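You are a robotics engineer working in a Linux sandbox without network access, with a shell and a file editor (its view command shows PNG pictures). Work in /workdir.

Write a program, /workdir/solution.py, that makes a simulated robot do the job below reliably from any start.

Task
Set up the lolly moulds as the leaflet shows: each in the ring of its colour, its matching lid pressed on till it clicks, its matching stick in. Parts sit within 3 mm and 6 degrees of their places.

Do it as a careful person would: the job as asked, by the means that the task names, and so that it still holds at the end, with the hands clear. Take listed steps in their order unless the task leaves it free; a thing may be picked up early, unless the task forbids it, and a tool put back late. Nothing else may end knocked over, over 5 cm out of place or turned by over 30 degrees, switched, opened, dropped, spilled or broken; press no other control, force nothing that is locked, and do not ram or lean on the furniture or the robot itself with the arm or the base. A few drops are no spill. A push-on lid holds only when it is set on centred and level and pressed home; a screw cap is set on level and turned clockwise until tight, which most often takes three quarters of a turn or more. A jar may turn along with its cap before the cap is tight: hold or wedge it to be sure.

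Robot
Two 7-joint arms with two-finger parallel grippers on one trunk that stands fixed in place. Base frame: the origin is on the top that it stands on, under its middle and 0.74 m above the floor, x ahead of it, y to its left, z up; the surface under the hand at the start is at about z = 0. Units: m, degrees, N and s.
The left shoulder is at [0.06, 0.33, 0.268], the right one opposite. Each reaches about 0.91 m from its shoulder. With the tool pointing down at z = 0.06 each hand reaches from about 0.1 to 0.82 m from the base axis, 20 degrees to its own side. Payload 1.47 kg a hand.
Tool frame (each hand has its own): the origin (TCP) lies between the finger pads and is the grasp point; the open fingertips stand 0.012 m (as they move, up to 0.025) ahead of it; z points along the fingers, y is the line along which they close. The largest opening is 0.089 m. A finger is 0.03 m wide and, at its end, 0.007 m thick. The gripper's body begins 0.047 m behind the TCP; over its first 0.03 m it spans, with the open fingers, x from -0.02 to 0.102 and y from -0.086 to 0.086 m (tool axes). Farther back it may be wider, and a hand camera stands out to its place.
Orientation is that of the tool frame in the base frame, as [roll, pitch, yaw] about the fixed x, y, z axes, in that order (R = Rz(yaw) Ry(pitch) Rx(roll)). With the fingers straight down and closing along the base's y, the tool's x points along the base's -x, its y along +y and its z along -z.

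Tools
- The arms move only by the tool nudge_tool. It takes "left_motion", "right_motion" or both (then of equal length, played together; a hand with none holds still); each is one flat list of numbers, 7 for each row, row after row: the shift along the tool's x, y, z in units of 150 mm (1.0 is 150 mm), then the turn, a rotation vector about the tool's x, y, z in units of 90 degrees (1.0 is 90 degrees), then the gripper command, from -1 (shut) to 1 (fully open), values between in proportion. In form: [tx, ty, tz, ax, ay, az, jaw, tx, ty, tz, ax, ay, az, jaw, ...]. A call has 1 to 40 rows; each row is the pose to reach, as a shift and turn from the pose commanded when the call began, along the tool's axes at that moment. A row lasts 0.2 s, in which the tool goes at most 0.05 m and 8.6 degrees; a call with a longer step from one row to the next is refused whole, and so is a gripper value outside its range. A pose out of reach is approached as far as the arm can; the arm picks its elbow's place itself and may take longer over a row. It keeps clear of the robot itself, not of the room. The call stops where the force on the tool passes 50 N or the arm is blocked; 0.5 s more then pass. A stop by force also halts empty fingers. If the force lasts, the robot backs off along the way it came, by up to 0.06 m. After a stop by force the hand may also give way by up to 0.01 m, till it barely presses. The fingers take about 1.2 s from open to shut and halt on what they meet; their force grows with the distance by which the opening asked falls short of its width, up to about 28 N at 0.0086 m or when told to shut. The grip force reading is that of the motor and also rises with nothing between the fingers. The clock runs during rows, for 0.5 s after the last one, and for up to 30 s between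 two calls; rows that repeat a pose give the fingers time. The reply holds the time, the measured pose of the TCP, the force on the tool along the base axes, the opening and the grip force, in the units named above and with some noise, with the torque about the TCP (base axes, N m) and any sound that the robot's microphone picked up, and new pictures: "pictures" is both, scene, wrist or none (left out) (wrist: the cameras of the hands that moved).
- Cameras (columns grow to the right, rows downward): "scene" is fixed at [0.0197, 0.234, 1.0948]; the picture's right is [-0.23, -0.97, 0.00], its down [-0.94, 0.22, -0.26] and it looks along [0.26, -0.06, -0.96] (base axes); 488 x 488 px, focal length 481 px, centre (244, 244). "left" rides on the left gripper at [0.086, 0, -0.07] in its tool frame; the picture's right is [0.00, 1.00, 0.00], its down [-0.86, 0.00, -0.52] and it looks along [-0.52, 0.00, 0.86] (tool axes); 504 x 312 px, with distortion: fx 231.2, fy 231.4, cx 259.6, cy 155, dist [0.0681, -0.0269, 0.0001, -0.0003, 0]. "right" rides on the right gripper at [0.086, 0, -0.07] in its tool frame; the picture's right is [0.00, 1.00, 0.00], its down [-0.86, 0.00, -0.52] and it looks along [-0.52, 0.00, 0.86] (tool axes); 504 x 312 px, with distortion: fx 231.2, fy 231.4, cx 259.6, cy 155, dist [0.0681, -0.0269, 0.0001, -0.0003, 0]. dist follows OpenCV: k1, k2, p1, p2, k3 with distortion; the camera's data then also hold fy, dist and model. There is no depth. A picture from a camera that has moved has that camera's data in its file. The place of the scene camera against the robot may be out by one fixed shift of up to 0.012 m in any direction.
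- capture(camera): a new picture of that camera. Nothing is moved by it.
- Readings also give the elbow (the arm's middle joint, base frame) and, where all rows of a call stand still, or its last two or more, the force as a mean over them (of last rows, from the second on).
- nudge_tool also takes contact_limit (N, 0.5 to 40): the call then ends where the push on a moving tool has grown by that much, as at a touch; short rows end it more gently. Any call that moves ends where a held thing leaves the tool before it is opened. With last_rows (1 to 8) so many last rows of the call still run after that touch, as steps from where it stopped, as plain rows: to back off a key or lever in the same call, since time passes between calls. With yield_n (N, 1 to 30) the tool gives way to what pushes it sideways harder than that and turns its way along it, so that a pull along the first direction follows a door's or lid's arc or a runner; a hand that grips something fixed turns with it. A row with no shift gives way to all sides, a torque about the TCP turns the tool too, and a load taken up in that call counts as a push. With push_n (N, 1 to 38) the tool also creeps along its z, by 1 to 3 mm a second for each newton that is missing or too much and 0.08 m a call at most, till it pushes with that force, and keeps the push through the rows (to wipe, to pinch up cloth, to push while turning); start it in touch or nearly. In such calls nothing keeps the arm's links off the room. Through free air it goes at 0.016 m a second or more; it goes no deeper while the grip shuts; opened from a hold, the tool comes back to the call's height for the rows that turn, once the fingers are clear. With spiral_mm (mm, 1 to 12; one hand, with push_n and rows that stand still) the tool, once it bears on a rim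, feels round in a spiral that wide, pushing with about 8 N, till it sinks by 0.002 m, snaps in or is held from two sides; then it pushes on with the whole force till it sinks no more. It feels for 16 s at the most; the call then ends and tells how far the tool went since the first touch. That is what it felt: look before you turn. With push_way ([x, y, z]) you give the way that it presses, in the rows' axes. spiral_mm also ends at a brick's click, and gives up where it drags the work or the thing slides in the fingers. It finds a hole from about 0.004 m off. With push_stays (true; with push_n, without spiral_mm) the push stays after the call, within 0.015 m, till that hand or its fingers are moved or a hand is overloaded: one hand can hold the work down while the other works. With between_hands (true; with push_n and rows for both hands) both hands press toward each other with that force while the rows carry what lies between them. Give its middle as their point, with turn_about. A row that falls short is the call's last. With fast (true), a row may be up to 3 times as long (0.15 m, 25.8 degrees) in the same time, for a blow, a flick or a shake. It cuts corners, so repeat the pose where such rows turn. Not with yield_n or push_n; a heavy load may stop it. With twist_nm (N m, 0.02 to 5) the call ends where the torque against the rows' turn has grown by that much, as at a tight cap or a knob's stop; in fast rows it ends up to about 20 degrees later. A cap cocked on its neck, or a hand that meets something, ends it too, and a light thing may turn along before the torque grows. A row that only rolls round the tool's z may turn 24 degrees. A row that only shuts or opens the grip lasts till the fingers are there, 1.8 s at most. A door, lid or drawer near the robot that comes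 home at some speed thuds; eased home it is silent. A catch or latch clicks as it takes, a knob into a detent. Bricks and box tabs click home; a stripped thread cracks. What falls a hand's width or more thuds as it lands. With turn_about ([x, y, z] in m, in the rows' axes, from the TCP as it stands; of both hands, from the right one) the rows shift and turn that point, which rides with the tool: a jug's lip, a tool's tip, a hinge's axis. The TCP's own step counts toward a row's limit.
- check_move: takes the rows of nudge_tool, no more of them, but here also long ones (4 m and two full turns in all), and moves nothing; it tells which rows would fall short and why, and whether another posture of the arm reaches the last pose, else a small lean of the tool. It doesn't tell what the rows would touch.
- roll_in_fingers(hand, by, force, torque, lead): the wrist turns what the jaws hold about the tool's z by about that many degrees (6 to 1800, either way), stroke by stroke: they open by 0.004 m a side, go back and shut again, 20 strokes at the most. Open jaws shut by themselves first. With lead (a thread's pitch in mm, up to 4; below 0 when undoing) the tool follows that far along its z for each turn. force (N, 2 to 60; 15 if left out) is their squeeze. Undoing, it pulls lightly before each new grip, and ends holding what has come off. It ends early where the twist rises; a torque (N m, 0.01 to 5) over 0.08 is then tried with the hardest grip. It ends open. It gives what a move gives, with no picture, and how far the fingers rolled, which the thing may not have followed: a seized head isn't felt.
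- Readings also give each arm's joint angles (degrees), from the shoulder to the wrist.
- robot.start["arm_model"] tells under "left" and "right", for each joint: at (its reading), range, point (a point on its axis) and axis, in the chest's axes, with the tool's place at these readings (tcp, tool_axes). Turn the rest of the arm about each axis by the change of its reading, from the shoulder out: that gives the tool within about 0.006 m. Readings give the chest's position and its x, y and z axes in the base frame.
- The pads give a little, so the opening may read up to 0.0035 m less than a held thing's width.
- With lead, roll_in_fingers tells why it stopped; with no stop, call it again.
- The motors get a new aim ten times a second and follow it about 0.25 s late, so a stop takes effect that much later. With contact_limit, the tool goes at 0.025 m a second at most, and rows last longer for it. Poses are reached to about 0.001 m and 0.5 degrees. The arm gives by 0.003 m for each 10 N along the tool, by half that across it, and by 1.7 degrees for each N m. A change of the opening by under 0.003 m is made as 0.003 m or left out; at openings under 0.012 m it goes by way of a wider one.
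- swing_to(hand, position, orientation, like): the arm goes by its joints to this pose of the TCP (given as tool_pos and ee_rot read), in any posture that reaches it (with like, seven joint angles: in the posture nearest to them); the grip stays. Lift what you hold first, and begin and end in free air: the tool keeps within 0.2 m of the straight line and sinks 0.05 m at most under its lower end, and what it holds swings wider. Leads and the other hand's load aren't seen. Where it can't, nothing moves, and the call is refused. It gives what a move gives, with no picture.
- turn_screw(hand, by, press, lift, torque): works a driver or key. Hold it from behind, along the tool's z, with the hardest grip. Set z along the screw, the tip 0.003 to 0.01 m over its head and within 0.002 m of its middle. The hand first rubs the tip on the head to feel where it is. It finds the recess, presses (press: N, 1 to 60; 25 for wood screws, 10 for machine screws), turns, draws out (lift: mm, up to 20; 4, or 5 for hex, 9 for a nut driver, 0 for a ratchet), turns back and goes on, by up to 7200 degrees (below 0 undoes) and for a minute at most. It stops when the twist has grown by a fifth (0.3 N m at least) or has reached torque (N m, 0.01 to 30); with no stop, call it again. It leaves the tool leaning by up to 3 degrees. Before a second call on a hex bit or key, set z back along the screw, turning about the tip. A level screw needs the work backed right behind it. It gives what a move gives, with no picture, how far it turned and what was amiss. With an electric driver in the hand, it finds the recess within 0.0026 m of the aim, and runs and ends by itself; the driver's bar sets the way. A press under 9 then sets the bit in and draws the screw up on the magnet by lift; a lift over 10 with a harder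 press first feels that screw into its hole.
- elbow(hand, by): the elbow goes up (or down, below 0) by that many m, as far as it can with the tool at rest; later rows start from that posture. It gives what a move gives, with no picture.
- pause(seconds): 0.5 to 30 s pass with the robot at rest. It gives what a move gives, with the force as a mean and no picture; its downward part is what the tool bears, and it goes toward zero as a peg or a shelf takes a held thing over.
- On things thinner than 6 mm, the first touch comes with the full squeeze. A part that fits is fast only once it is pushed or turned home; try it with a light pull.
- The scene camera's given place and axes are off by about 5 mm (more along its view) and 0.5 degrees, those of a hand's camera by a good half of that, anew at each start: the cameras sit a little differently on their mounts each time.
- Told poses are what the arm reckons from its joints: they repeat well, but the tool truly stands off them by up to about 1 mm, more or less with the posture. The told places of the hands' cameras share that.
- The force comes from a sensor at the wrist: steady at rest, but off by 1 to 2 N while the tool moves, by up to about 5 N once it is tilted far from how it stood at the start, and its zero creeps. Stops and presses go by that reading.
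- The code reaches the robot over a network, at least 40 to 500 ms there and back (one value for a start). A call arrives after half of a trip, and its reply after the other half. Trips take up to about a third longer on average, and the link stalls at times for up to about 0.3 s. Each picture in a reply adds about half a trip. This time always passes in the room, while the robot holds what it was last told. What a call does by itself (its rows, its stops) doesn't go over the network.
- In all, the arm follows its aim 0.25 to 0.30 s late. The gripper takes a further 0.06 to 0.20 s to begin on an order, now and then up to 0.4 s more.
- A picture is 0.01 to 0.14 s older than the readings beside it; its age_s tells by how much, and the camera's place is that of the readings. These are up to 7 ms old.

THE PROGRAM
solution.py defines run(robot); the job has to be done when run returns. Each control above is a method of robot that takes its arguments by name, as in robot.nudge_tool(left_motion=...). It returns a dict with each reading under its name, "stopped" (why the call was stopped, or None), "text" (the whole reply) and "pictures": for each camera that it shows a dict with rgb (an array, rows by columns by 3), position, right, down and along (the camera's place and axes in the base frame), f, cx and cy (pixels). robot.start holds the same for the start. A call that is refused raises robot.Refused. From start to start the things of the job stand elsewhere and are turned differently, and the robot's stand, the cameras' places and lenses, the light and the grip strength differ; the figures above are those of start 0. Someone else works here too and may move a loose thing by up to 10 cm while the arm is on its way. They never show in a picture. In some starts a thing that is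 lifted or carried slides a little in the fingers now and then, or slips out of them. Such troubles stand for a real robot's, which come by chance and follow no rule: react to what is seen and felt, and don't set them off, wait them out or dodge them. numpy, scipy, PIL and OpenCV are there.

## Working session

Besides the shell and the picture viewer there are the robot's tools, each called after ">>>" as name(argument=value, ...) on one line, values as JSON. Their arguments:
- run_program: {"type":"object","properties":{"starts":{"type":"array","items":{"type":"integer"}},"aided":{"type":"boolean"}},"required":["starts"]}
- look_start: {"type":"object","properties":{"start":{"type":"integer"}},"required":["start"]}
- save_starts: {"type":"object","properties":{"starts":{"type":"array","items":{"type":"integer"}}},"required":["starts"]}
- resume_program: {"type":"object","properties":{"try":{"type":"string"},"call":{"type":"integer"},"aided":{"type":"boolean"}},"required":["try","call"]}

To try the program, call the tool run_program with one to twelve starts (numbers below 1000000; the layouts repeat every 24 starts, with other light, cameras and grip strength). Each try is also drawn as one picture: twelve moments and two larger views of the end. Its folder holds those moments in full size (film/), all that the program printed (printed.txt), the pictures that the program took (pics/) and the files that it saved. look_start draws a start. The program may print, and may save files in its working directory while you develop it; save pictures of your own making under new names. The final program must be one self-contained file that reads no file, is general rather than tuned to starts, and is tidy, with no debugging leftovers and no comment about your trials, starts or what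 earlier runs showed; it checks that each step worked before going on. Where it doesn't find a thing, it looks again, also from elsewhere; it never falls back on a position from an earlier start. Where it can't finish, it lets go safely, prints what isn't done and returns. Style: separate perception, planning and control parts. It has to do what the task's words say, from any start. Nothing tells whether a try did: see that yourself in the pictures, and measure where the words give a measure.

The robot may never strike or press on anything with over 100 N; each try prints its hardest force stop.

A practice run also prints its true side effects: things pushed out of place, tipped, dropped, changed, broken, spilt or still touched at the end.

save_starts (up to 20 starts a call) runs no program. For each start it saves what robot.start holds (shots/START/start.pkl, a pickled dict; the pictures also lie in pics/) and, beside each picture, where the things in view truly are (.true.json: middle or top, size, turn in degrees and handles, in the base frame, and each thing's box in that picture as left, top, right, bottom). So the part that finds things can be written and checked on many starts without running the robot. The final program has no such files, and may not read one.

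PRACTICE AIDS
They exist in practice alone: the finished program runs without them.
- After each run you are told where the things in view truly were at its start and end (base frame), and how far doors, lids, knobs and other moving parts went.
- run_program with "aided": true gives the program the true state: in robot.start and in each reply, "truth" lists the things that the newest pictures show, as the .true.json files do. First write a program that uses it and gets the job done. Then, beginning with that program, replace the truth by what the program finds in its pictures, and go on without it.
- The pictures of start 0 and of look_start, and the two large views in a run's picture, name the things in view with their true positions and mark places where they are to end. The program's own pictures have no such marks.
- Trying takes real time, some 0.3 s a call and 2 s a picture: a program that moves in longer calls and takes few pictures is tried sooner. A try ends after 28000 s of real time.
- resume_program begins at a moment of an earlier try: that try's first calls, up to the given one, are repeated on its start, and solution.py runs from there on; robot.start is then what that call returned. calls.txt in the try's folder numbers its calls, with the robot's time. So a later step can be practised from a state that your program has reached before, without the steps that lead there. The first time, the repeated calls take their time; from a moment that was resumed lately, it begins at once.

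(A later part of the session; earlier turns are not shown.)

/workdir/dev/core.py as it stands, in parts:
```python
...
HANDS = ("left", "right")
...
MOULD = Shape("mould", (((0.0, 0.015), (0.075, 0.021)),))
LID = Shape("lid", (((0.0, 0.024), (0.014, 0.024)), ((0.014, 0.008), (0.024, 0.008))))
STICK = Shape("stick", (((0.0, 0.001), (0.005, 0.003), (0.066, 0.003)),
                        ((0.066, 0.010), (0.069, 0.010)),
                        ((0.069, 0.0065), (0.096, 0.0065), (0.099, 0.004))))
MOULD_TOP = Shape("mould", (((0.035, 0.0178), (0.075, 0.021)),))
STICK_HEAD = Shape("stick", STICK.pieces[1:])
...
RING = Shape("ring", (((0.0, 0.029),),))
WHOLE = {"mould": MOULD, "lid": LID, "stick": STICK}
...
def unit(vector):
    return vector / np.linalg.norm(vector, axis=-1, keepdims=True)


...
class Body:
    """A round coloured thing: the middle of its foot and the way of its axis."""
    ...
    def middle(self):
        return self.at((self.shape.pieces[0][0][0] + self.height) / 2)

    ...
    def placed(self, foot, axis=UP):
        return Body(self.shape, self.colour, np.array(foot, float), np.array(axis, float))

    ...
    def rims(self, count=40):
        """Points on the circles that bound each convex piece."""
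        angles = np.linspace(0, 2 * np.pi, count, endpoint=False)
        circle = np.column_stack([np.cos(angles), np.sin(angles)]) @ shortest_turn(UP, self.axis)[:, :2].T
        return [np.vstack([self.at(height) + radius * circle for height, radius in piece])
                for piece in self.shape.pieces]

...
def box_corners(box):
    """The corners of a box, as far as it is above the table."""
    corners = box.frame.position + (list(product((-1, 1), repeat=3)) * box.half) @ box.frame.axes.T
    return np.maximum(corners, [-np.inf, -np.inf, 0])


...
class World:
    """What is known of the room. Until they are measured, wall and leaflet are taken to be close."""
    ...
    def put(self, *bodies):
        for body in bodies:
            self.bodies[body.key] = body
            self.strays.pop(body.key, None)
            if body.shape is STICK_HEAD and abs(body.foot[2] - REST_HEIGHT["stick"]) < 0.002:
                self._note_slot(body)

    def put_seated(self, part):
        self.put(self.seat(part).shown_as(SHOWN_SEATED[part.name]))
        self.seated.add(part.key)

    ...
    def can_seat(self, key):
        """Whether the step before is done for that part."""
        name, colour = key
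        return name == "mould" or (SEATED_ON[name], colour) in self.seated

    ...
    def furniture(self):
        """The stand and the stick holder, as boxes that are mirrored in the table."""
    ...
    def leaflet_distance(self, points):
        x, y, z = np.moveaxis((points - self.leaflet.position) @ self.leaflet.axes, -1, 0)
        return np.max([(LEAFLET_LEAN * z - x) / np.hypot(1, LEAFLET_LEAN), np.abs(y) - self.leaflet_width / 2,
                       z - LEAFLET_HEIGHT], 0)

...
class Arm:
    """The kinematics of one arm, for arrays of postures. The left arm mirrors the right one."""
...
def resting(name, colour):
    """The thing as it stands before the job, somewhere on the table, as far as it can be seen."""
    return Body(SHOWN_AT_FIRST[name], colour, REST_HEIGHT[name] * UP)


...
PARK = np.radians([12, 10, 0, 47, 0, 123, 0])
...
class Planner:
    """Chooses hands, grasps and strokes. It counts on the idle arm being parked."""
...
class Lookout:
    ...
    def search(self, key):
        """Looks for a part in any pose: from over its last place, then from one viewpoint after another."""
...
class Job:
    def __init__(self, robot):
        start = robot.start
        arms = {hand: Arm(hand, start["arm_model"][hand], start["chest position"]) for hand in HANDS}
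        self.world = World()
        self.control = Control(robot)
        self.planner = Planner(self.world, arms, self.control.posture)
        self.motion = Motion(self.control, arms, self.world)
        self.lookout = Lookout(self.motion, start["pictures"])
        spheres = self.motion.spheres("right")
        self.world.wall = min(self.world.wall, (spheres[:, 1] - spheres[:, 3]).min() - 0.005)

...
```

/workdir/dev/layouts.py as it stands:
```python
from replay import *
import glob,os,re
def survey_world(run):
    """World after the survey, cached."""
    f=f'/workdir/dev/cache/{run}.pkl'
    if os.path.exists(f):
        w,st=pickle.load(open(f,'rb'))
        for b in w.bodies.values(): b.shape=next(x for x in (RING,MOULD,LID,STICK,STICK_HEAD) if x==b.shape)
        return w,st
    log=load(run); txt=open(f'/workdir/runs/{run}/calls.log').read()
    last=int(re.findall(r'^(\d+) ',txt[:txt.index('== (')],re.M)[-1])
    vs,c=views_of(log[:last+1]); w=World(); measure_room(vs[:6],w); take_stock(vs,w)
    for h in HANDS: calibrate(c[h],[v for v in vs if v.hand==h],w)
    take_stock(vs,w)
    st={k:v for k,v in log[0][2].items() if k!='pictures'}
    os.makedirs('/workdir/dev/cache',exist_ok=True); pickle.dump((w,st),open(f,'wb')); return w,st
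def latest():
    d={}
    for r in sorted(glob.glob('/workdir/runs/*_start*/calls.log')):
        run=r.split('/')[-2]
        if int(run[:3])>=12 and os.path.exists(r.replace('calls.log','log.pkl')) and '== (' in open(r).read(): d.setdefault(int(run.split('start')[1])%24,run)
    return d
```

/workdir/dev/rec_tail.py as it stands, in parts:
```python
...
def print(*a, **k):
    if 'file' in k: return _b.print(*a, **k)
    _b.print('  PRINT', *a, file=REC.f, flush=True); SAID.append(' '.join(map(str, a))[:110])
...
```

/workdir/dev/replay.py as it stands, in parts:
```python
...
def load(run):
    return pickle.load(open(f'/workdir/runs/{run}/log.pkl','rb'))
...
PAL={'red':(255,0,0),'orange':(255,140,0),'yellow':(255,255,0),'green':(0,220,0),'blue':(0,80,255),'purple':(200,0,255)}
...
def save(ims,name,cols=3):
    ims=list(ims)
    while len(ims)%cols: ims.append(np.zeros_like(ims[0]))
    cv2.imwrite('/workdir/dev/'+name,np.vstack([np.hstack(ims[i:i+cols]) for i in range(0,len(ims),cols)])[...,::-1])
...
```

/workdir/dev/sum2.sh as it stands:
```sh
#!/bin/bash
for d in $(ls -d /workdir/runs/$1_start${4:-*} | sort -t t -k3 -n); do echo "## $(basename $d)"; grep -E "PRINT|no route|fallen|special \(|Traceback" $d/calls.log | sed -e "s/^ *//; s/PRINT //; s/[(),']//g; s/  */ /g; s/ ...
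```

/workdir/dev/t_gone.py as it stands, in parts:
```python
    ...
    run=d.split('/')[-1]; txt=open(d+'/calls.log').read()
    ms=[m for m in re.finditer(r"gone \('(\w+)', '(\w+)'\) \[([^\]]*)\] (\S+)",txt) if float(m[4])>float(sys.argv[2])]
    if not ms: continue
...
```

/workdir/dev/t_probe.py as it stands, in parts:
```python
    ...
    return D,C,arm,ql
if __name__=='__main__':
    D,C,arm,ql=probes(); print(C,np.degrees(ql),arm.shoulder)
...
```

View /workdir/dev/a.png

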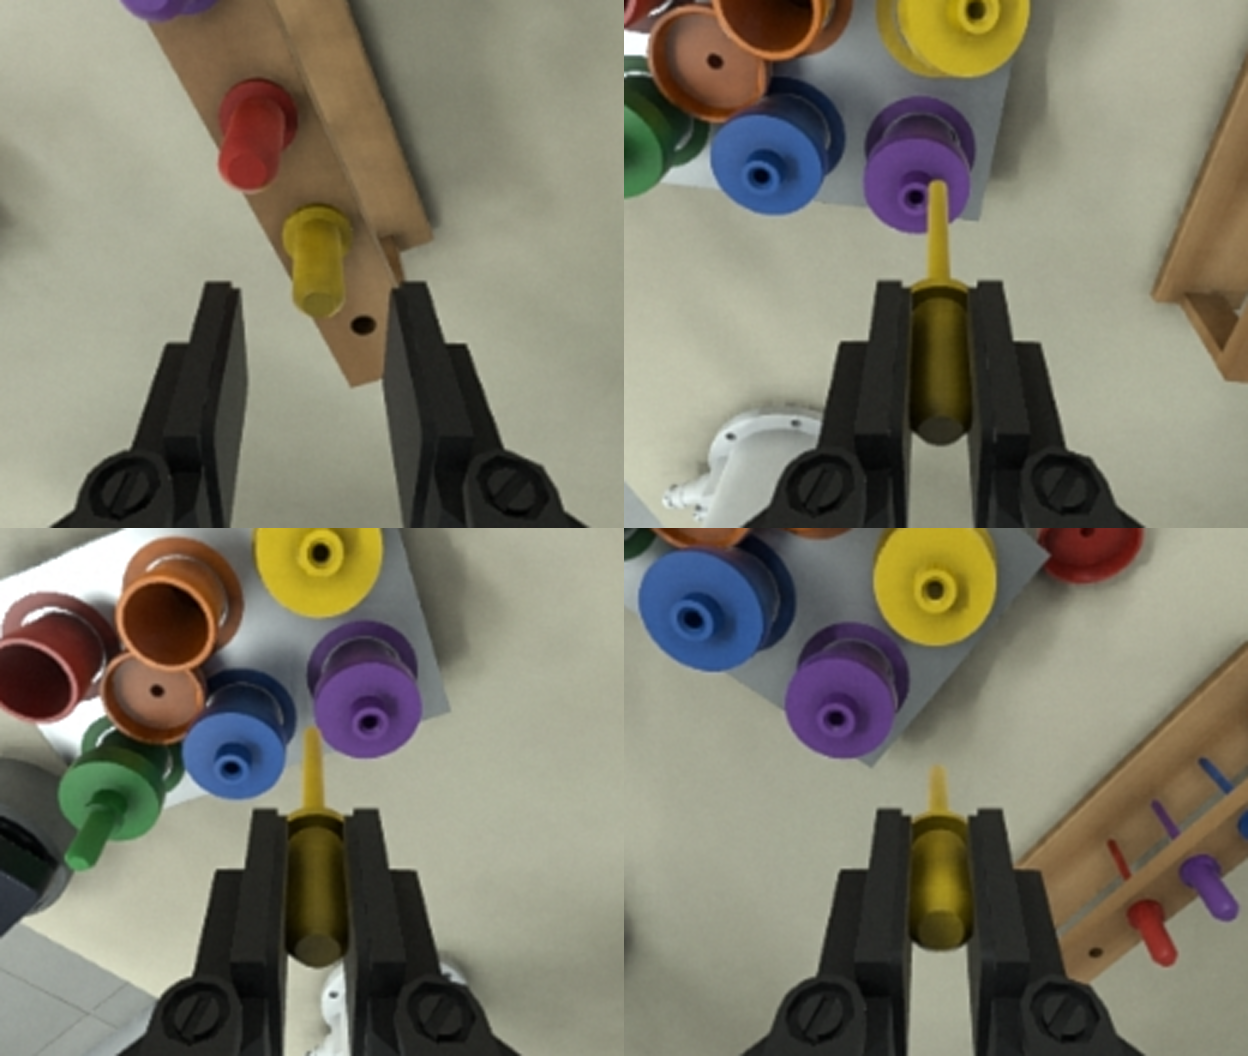

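```bash
cd /workdir/dev && cat > t_tilts.py <<'E'
from replay import *
import glob,os
for d in sorted(sum((glob.glob(f'/workdir/runs/{n}_start*') for n in sys.argv[1:]),[])):
    log=load(os.path.basename(d)); last={}; out=[]; stand=None; seen={}
    for n,(name,k,r) in enumerate(log):
        if isinstance(r,str) or not r.get('pictures'): continue
        for t in r.get('truth') or []:
            if t['name'].endswith('lolly mould') and 0.042<t['centre'][2]<0.05:
                if abs(t['tilt']-last.get(t['name'],0))>=2: out.append((t['name'].split()[0],seen.get(t['name']),n,t['tilt'])); last[t['name']]=t['tilt']
                seen[t['name']]=n
    print(os.path.basename(d),out)
E
python3 t_tilts.py 017 018 021 | grep -v "\[\]"; cd ..; for s in 41 43 44 33; do dev/sum2.sh 021 80 45 $s; done
```

```text
021_start30 [('yellow', 582, 585, 18), ('yellow', 631, 638, 10), ('yellow', 638, 645, 0)]
## 021_start41
sp mould yellow [0.383 0.268 0. ] left 0 20 True
yellow mould: it is not where it was
sp mould yellow [0.376 0.359 0. ] left 0 20 True
sp mould blue [0.177 0.326 -0. ] left 0 -20 True
sp mould red [0.208 0.392 -0. ] left 0 20 True
sp lid yellow [0.305 0.256 0. ] left 1 0 True
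orange lid: TESTDROP [0.273 0.092 0.188]
sp lid purple [0.051 -0.161 -0. ] right -1 0 True
no route right [16. 10. -5. 47. 1. 123. -1.] [-143. 37. -145. 151. -157. -62. 10
no route right [16. 10. -5. 47. 1. 123. -1.] [-144. 38. -144. 152. -156. -63. 9.
no route right [16. 10. -5. 47. 1. 123. -1.] [-146. 39. -143. 152. -155. -63. 83
no route right [16. 10. -5. 47. 1. 123. -1.] [-146. 39. -143. 152. -155. -63. 7.
no route right [16. 10. -5. 47. 1. 123. -1.] [-146. 39. -143. 152. -155. -63. -1
no route right [16. 10. -5. 47. 1. 123. -1.] [-143. 37. -145. 151. -157. -62. -1
purple lid: there was no clear way for the arm
sp lid purple [0.051 -0.161 -0. ] right -1 0 True
no route right [16. 10. -6. 47. 1. 123. -1.] [-143. 37. -145. 151. -157. -62. -8
no route right [16. 10. -6. 47. 1. 123. -1.] [-150. 41. -141. 152. -153. -65. -8
no route right [16. 10. -6. 47. 1. 123. -1.] [-144. 38. -144. 151. -156. -63. -9
no route right [16. 10. -6. 47. 1. 123. -1.] [-146. 39. -143. 152. -155. -63. -9
no route right [16. 10. -6. 47. 1. 123. -1.] [-150. 41. -141. 152. -153. -65. -1
no route right [16. 10. -6. 47. 1. 123. -1.] [-150. 41. -141. 152. -153. -65. 15
purple lid: there was no clear way for the arm
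sp lid purple [0.051 -0.161 -0. ] right -1 0 True
no route right [16. 10. -6. 47. 1. 123. -1.] [-144. 38. -144. 152. -156. -63. 12
no route right [16. 10. -6. 47. 1. 123. -1.] [-139. 36. -147. 151. -159. -62. 13
no route right [16. 10. -6. 47. 1. 123. -1.] [-136. 34. -148. 151. -160. -61. 13
no route right [16. 10. -6. 47. 1. 123. -1.] [-151. 41. -141. 152. -153. -65. 12
no route right [16. 10. -6. 47. 1. 123. -1.] [-133. 33. -150. 151. -162. -60. 64
no route right [16. 10. -6. 47. 1. 123. -1.] [-156. 44. -139. 153. -150. -67. 11
purple lid: there was no clear way for the arm
sp lid purple [0.051 -0.161 -0. ] right 0 -22 False
purple lid: TESTDROP [0.36 0.13 0.185]
sp lid red [0.21 -0.377 0. ] right 1 0 True
red lid: stopped right hand: the held thing left the tool
sp lid red [0.208 -0.378 0. ] right 1 0 True
red lid: stopped right hand: the held thing left the tool
fallen lid red [318.4 -124.4 12. ] [-0. -0. -1.] 180
sp lid red [0.318 -0.124 0.024] right 0 140 False
red lid: stopped in row 1 right hand: the held thing left the tool
fallen lid red [370. 41.4 24. ] [-0.8 -0.57 -0.18] 101
sp lid red [0.38 0.048 0.026] left 1 90 False
fallen lid red [330.5 116.7 12. ] [-0. -0. -1.] 180
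sp lid red [0.33 0.117 0.024] left 0 140 False
fallen lid red [339.2 109.3 12. ] [-0. -0. -1.] 180
## 021_start43
green mould: TESTDROP [0.411 0.013 0.225]
fallen mould green [389.6 -38.5 18. ] [-0.38 -0.92 0.08] 86
green mould: out of reach for now
swing failed left [133. -80. -32. 143. -36. 113. 14.] [150. -93. -38. 157. -41. 
swing failed left [144. -89. -37. 158. -39. 107. 11.] [153. -95. -38. 157. -42. 
sp mould green [0.404 -0.004 0.015] right 0 -125 False
fallen mould green [358.2 203.1 18.6] [0.86 -0.51 0.06] 86
sp mould green [0.326 0.222 0.016] right 0 -58 True
sp lid yellow [0.133 -0.436 0. ] right 0 -35 False
sp lid red [0.11 -0.224 0. ] right 0 -35 False
red lid: TESTDROP [0.317 0.043 0.185]
fallen lid red [464.4 -92.2 14.8] [0.54 0.11 -0.84] 147
sp lid red [0.458 -0.094 0.025] right 0 125 False
fallen lid red [377. 233. 12.] [-0. -0. -1.] 180
sp lid red [0.377 0.233 0.024] left 0 -125 False
fallen lid red [344. 240.6 12. ] [-0. -0. -1.] 180
sp lid red [0.344 0.241 0.024] left 0 -125 False
fallen lid red [334.8 185.1 12. ] [-0. -0. -1.] 180
sp lid red [0.335 0.185 0.024] left 0 -125 False
red lid: stopped left hand: the held thing left the tool
fallen lid red [265.6 238.2 12. ] [-0. -0. -1.] 180
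purple lid: TESTDROP [0.565 -0.144 0.2 ]
fallen lid purple [572.1 -161.2 12. ] [-0. -0. -1.] 180
sp lid purple [0.572 -0.161 0.024] right 0 -125 False
fallen lid purple [243.6 -206.9 12. ] [-0. -0. -1.] 180
sp lid purple [0.244 -0.207 0.024] right 0 -125 False
fallen lid purple [282. -258.7 15.1] [-0.22 0.52 -0.83] 146
sp lid purple [0.285 -0.265 0.025] left 0 -110 False
purple lid: stopped in row 6 left hand: the held thing left the tool
fallen lid purple [387.1 -182.6 33.5] [0.97 -0.24 0. ] 90
purple lid: out of reach for now
sp lid red [0.266 0.238 0.024] left 0 140 False
fallen lid red [353.4 239.1 15.4] [0.08 0.57 -0.82] 145
sp lid red [0.352 0.232 0.025] left 0 -80 False
purple lid: out of reach for now
red stick: TESTDROP [0.358 -0.121 0.286]
fallen stick red [358.4 -88.9 10. ] [-0.08 1. -0. ] 90
red stick: out of reach for now
Not done: purple lid red stick purple stick
## 021_start44
sp mould red [0.076 0.186 -0. ] left 0 20 True
orange mould: TESTDROP [0.407 0.179 0.227]
fallen mould orange [409.3 180.7 76.9] [0. 0. 1.] 0
purple mould: stopped left hand: the held thing left the tool
fallen mould purple [190.8 333.6 17.9] [-0.4 -0.91 0.08] 85
purple mould: out of reach for now
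sp mould green [0.164 0.365 -0. ] left 0 -35 True
green mould: the fingers did not close on it
sp mould green [0.164 0.366 -0. ] left 0 35 True
green mould: stopped left hand: the held thing left the tool
fallen mould green [489.2 256.9 17.9] [0.52 -0.85 0.08] 85
sp mould green [0.47 0.289 0.015] left 0 90 False
fallen mould green [240.8 -128.4 18.5] [-0.01 1. 0.07] 86
sp mould green [0.241 -0.166 0.016] right 0 -35 True
sp mould blue [0.238 0.398 0. ] right 0 20 True
sp mould purple [0.206 0.368 0.015] left 0 90 False
fallen mould purple [240.5 -130.8 18. ] [-0.25 0.97 0.08] 85
sp mould purple [0.25 -0.167 0.015] right 0 -35 True
blue lid: TESTDROP [0.472 0.054 0.186]
fallen lid blue [483.4 59.6 15.7] [0.04 -0.16 0.99] 9
sp lid blue [0.483 0.061 0.004] left 0 12 False
yellow stick: TESTDROP [0.386 -0.148 0.243]
purple stick: TESTDROP [0.328 0.134 0.253]
fallen stick purple [348.6 165.5 51.2] [-1. 0.07 0. ] 90
purple stick: out of reach for now
Not done: purple stick
## 021_start33
yellow mould: something has been moved
red mould: TESTDROP [0.274 0.045 0.225]
orange mould: TESTDROP [0.268 -0.074 0.227]
fallen mould orange [281.6 -27.4 18.6] [0.27 0.96 0.06] 86
sp mould orange [0.272 -0.063 0.016] right 0 -35 True
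green mould: TESTDROP [0.401 -0.084 0.224]
fallen mould green [350.2 -142.9 17.9] [-0.64 -0.76 0.08] 85
sp mould green [0.374 -0.114 0.015] left 0 72 False
fallen mould green [354.8 6.6 18.4] [0.22 -0.97 0.07] 86
sp mould green [0.347 0.043 0.016] left 0 -45 True
green mould: the stand is not where it was
blue mould: TESTDROP [0.181 -0.141 0.226]
fallen mould blue [148.9 -157.5 59.7] [-0.89 -0.45 0.06] 87
sp mould blue [0.182 -0.141 0.057] left 0 90 False
fallen mould blue [365.6 9.6 18.1] [0.01 -1. 0.08] 86
sp mould blue [0.365 0.047 0.015] left 0 -35 True
sp lid orange [0.071 -0.507 -0. ] right 1 0 True
green lid: TESTDROP [0.15 -0.586 0.185]
fallen lid green [160.2 -566.4 15.2] [0.55 0.13 -0.82] 146
sp lid green [0.154 -0.568 0.025] right 0 -110 False
fallen lid green [359.7 44.8 12. ] [-0. -0. -1.] 180
sp lid green [0.36 0.045 0.024] right 0 -125 False
fallen lid green [336.1 -24.6 12. ] [-0. -0. -1.] 180
sp lid green [0.336 -0.025 0.024] right 0 -125 False
fallen lid green [363.5 -25.7 12. ] [-0. -0. -1.] 180
sp lid green [0.364 -0.026 0.024] right 0 -125 False
fallen lid green [340.8 0.6 15.4] [-0.49 -0.31 -0.82] 145
sp lid green [0.347 0.004 0.025] right 0 -125 False
fallen lid green [385.4 -5.8 12. ] [-0. -0. -1.] 180
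sp lid green [0.385 -0.006 0.024] right 0 -125 False
fallen lid green [346. -23.6 15.1] [-0.52 0.22 -0.83] 146
sp lid green [0.352 -0.026 0.025] right 0 -110 False
fallen lid green [329.2 -10.5 12. ] [-0. -0. -1.] 180
sp lid green [0.329 -0.01 0.024] right 0 -125 False
fallen lid green [359.5 -31.1 12. ] [-0. -0. -1.] 180
sp lid green [0.36 -0.031 0.024] right 0 -125 False
fallen lid green [372.3 -18.9 12. ] [-0. -0. -1.] 180
sp lid green [0.372 -0.019 0.024] right 0 -125 False
fallen lid green [397.2 -11.4 12. ] [-0. -0. -1.] 180
sp lid green [0.397 -0.011 0.024] right 0 -125 False
green lid: stopped in row 6 right hand: the held thing left the tool
orange stick: TESTDROP [0.252 -0.149 0.272]
fallen stick orange [240.8 -123.9 51.7] [-0.91 0.41 0. ] 90
orange stick: out of reach for now
blue stick: TESTDROP [0.244 -0.182 0.242]
```

```bash
cd /workdir && for s in 39 24 34; do dev/sum2.sh 021 80 200 $s | grep -v "^no route\|^sp .* 20 True\|^swing" | awk '/^fallen lid.* (180|14[0-9])$/{if(fl++>0)next} /^sp lid.*(1[0-9][0-9]) False/{next} !/^fallen lid/{fl=0} {print}' | head -36; done; sed -n '/^579 /,/^585 /p' runs/021_start30/calls.log | cut -c1-150
```

```text
## 021_start39
purple mould: something has been moved
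blue mould: TESTDROP [0.124 0.17 0.223]
fallen mould blue [161.8 278.2 18.4] [0.39 0.92 0.07] 86
sp mould blue [0.147 0.244 0.016] right 0 90 False
fallen mould blue [196.2 144.1 18. ] [0.68 -0.73 0.08] 85
sp mould blue [0.171 0.171 0.015] left 0 -45 True
red mould: TESTDROP [0.349 0.149 0.227]
fallen mould red [365.3 319.6 18. ] [0.77 0.64 0.08] 86
sp mould red [0.337 0.296 0.015] left 0 85 False
fallen mould red [342. 206.5 18.1] [1. -0.02 0.08] 85
sp mould red [0.305 0.207 0.015] left 0 45 True
red mould: the stand is not where it was
yellow mould: TESTDROP [0.472 0.202 0.234]
fallen mould yellow [501.3 291.8 18.1] [0.31 0.95 0.08] 85
sp mould yellow [0.49 0.256 0.015] left 0 -35 True
red lid: TESTDROP [0.253 -0.024 0.19 ]
fallen lid red [248.7 -27.7 12. ] [-0. -0. -1.] 180
sp lid red [0.322 0.22 0.025] right 0 -95 False
red lid: stopped right hand: the held thing left the tool
sp lid purple [0.053 -0.186 -0. ] right 1 0 True
sp lid green [0.235 -0.352 0. ] right 1 0 True
orange lid: TESTDROP [0.418 -0.25 0.201]
fallen lid orange [570.5 -316.6 12. ] [-0. -0. -1.] 180
orange lid: stopped left hand: the held thing left the tool
fallen lid orange [292.4 -169.6 15.3] [-0.56 0.09 -0.82] 145
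sp lid orange [0.299 -0.171 0.025] right 0 -95 False
fallen lid orange [219.5 -149.1 12. ] [-0. -0. -1.] 180
blue stick: TESTDROP [0.425 -0.053 0.246]
fallen stick blue [664. -598.8 10. ] [0.93 0.36 0. ] 90
blue stick: out of reach for now
red stick: TESTDROP [0.355 0.024 0.243]
fallen stick red [327.9 37.5 51.4] [0.99 0.1 0.02] 89
red stick: out of reach for now
green stick: TESTDROP [0.38 -0.15 0.244]
fallen stick green [271.6 -134.8 10.1] [-0.23 -0.97 -0.01] 90
## 021_start24
blue mould: TESTDROP [0.263 0.355 0.225]
fallen mould blue [178.5 318.8 18.1] [-0.97 0.25 0.08] 86
blue mould: out of reach for now
yellow mould: it is not where it was
fallen mould yellow [147.7 446.7 18.5] [-0.81 0.58 0.06] 86
sp mould yellow [0.178 0.425 0.016] left 0 -35 True
blue mould: out of reach for now
yellow lid: TESTDROP [0.153 0.012 0.197]
fallen lid yellow [181.2 13.7 12. ] [-0. -0. -1.] 180
yellow lid: something is in the way
fallen lid yellow [280. -47.5 12. ] [-0. -0. -1.] 180
orange stick: TESTDROP [0.385 0.109 0.242]
fallen stick orange [585.7 48.9 9.9] [-0.97 -0.24 0. ] 90
orange stick: out of reach for now
purple stick: TESTDROP [0.276 0.123 0.251]
fallen stick purple [276.8 98.6 83.4] [0.64 0.76 0.1 ] 84
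sp stick purple [0.245 0.061 0.079] left 0 55 True
red stick: TESTDROP [0.367 0.097 0.266]
fallen stick red [344.5 7.9 10.1] [-0.28 -0.96 -0.01] 90
red stick: out of reach for now
orange stick: out of reach for now
red stick: out of reach for now
orange stick: out of reach for now
red stick: out of reach for now
Not done: blue mould yellow lid blue lid red stick orange stick yellow stick blu
## 021_start34
purple mould: TESTDROP [0.331 0.338 0.225]
fallen mould purple [333.2 434.9 18.2] [0.04 1. 0.09] 85
sp mould purple [0.332 0.398 0.015] left 0 90 False
fallen mould purple [377. -233.7 18.2] [-0.62 0.78 0.07] 86
sp mould purple [0.4 -0.263 0.015] left 0 -45 True
sp mould green [0.38 0.49 -0. ] left 1 0 True
green mould: TESTDROP [0.329 0.326 0.255]
fallen mould green [340.8 196.2 37.5] [-0. -0. -1.] 180
sp mould green [0.341 0.196 0.075] left 0 140 False
fallen mould green [358.7 -251.3 18. ] [-0.86 -0.5 0.08] 85
sp mould green [0.391 -0.233 0.015] left 0 -58 True
red mould: TESTDROP [0.222 0.4 0.252]
fallen mould red [345.9 512.1 18.5] [0.14 0.99 0.07] 86
sp mould red [0.341 0.475 0.016] left 0 -35 True
orange lid: TESTDROP [0.298 0.171 0.207]
orange lid: out of reach for now
purple stick: TESTDROP [0.398 0.001 0.242]
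yellow stick: TESTDROP [0.394 -0.072 0.242]
Not done: orange lid orange stick
579 944.9 cpu0.2 pause right {'seconds': 1.0} [0.4749, -0.2411, 0.5517] 0.018 [0.2, 0.4, -0.5]   
580 946.2 cpu0.2 swing left {} [0.1789, -0.0359, 0.2313] 0.013 [-1.8, 0.3, -0.1]   
581 947.3 cpu0.0 swing left {} [0.1771, -0.0511, 0.228] 0.013 [-2.5, 0.2, -0.2]   
      stroke left 1.97 [  40.   34.   22.   86.   22.  118. -146.]
582 None cpu0.0 captu left {'camera': 'left'} None None None   
      load ('stick', 'green') [ 0.  0. -0.] [-0. -0.  0.] 0.0 4 
      stand [-0.1 -0.7  0. ] 0.8 44
      stand search [0. 0. 0. 0. 0. 0.] 0.8 44
  PRINT green stick: the stand is not where it was
583 949.2 cpu0.2 pause right {'seconds': 1.0} [0.4748, -0.2413, 0.5517] 0.018 [0.5, 0.0, -0.6]   
584 956.9 cpu4.4 swing left {} [0.4405, 0.1329, 0.1831] 0.013 [-1.0, -0.3, 0.3]    LIKE-OFF [ 45.   0.  -8. 124. -21.  64. -58.] [31.2, 0.5, 5.3, 124.
      stroke left 1.93 [ 45.   0.  -8. 124. -21.  64. -58.]
585 None cpu0.0 captu left {'camera': 'left'} None None None   
```

```bash
cd /workdir/dev && cat > cases.py <<'E'
from layouts import *
import copy
def arr(s): return np.array(s.split(),float)
def restore(w):
    for b in w.bodies.values(): b.shape=next(x for x in (RING,MOULD,LID,STICK,STICK_HEAD,MOULD_TOP) if x==b.shape)
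    for k,v in World().__dict__.items(): w.__dict__.setdefault(k,v)
    return w
def stuck(run):
    """Worlds at the moments when no plan was found."""
    txt=open(f'/workdir/runs/{run}/calls.log').read()
    if 'out of reach for now' not in txt: return
    w,st=survey_world(run); seen=[]
    for l in txt.split('\n'):
        m=re.match(r"\s+(\w+|==) \('(\w+)', '(\w+)'\) \[([^\]]*)\] ?(.*)",l)
        if not m: continue
        key=m[2],m[3]
        if m[1]=='placed' and float(m[5].split()[0])>0.5 and w.can_seat(key): w.put_seated(resting(*key))
        elif m[1]=='found' and key[0]!='ring' or m[1]=='upright' and float(m[5].split()[0])>0.8: w.put(resting(*key).placed(arr(m[4])/1000))
        elif m[1]=='fallen':
            ax=unit(arr(re.search(r'\[([^\]]*)\]',m[5])[1])); b=Body(WHOLE[key[0]],key[1],np.zeros(3)); w.put(b.placed(arr(m[4])/1000-b.height/2*ax,ax))
        elif m[1]=='==' and m[5]=='None' and (key,m[4]) not in seen:
            seen.append((key,m[4])); yield restore(copy.deepcopy(w)),st,key
def all_cases():
    f='/workdir/dev/cases.pkl'; C=pickle.load(open(f,'rb')) if os.path.exists(f) else {}
    for d in sorted(glob.glob('/workdir/runs/*_start*/calls.log')):
        run=d.split('/')[-2]
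        if int(run[:3])>=16 and run not in C: C[run]=list(stuck(run))
    pickle.dump(C,open(f,'wb'))
    return [(run,restore(w),st,key) for run in C for w,st,key in C[run]]
def planner(w,st): return Planner(w,{h:Arm(h,st['arm_model'][h],st['chest position']) for h in HANDS},lambda h:PARK)
def sketch(w,part,title,size=330,scale=1100):
    im=np.full((size,size,3),235,np.uint8); c=part.middle
    px=lambda P:np.round(np.column_stack([size/2-(P[:,1]-c[1])*scale,size/2-(P[:,0]-c[0])*scale])).astype(np.int32)
    g=np.stack(np.meshgrid(c[0]+(size/2-np.arange(size))/scale,c[1]+(size/2-np.arange(size))/scale,0.0,indexing='ij'),-1)[:,:,0]
    im[(w.leaflet_distance(g)<0)|(g[...,1]<w.wall)]=170
    for y,r in ((.33,.063),(-.33,.063)): im[np.hypot(g[...,0]-.06,g[...,1]-y)<r]=150
    im[np.hypot(g[...,0],g[...,1])<.052]=90
    for b in w.furniture(): cv2.polylines(im,[cv2.convexHull(px(box_corners(b)))],True,(90,60,20))
    for b in [x for x in w.bodies.values() if x.shape is not RING]+[part]:
        for r in b.rims(): cv2.fillConvexPoly(im,cv2.convexHull(px(r)),PAL[b.colour]); cv2.polylines(im,[cv2.convexHull(px(r))],True,(0,0,0))
    cv2.putText(im,title,(3,12),0,0.42,(0,0,0)); im[-1]=0; im[:,-1]=0
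    return im
if __name__=='__main__':
    C=all_cases()
    save([sketch(w,w.bodies[k],f'{i} {run[:3]}_{run[9:]} {k[1]} {k[0]} z{w.bodies[k].middle[2]*1000:.0f} t{np.degrees(w.bodies[k].tilt):.0f}',270,900) for i,(run,w,st,k) in enumerate(C) if len(sys.argv)<2 or i>=int(sys.argv[1])],'a.png',5)
E
python3 cases.py
```

```text
(no output)
```

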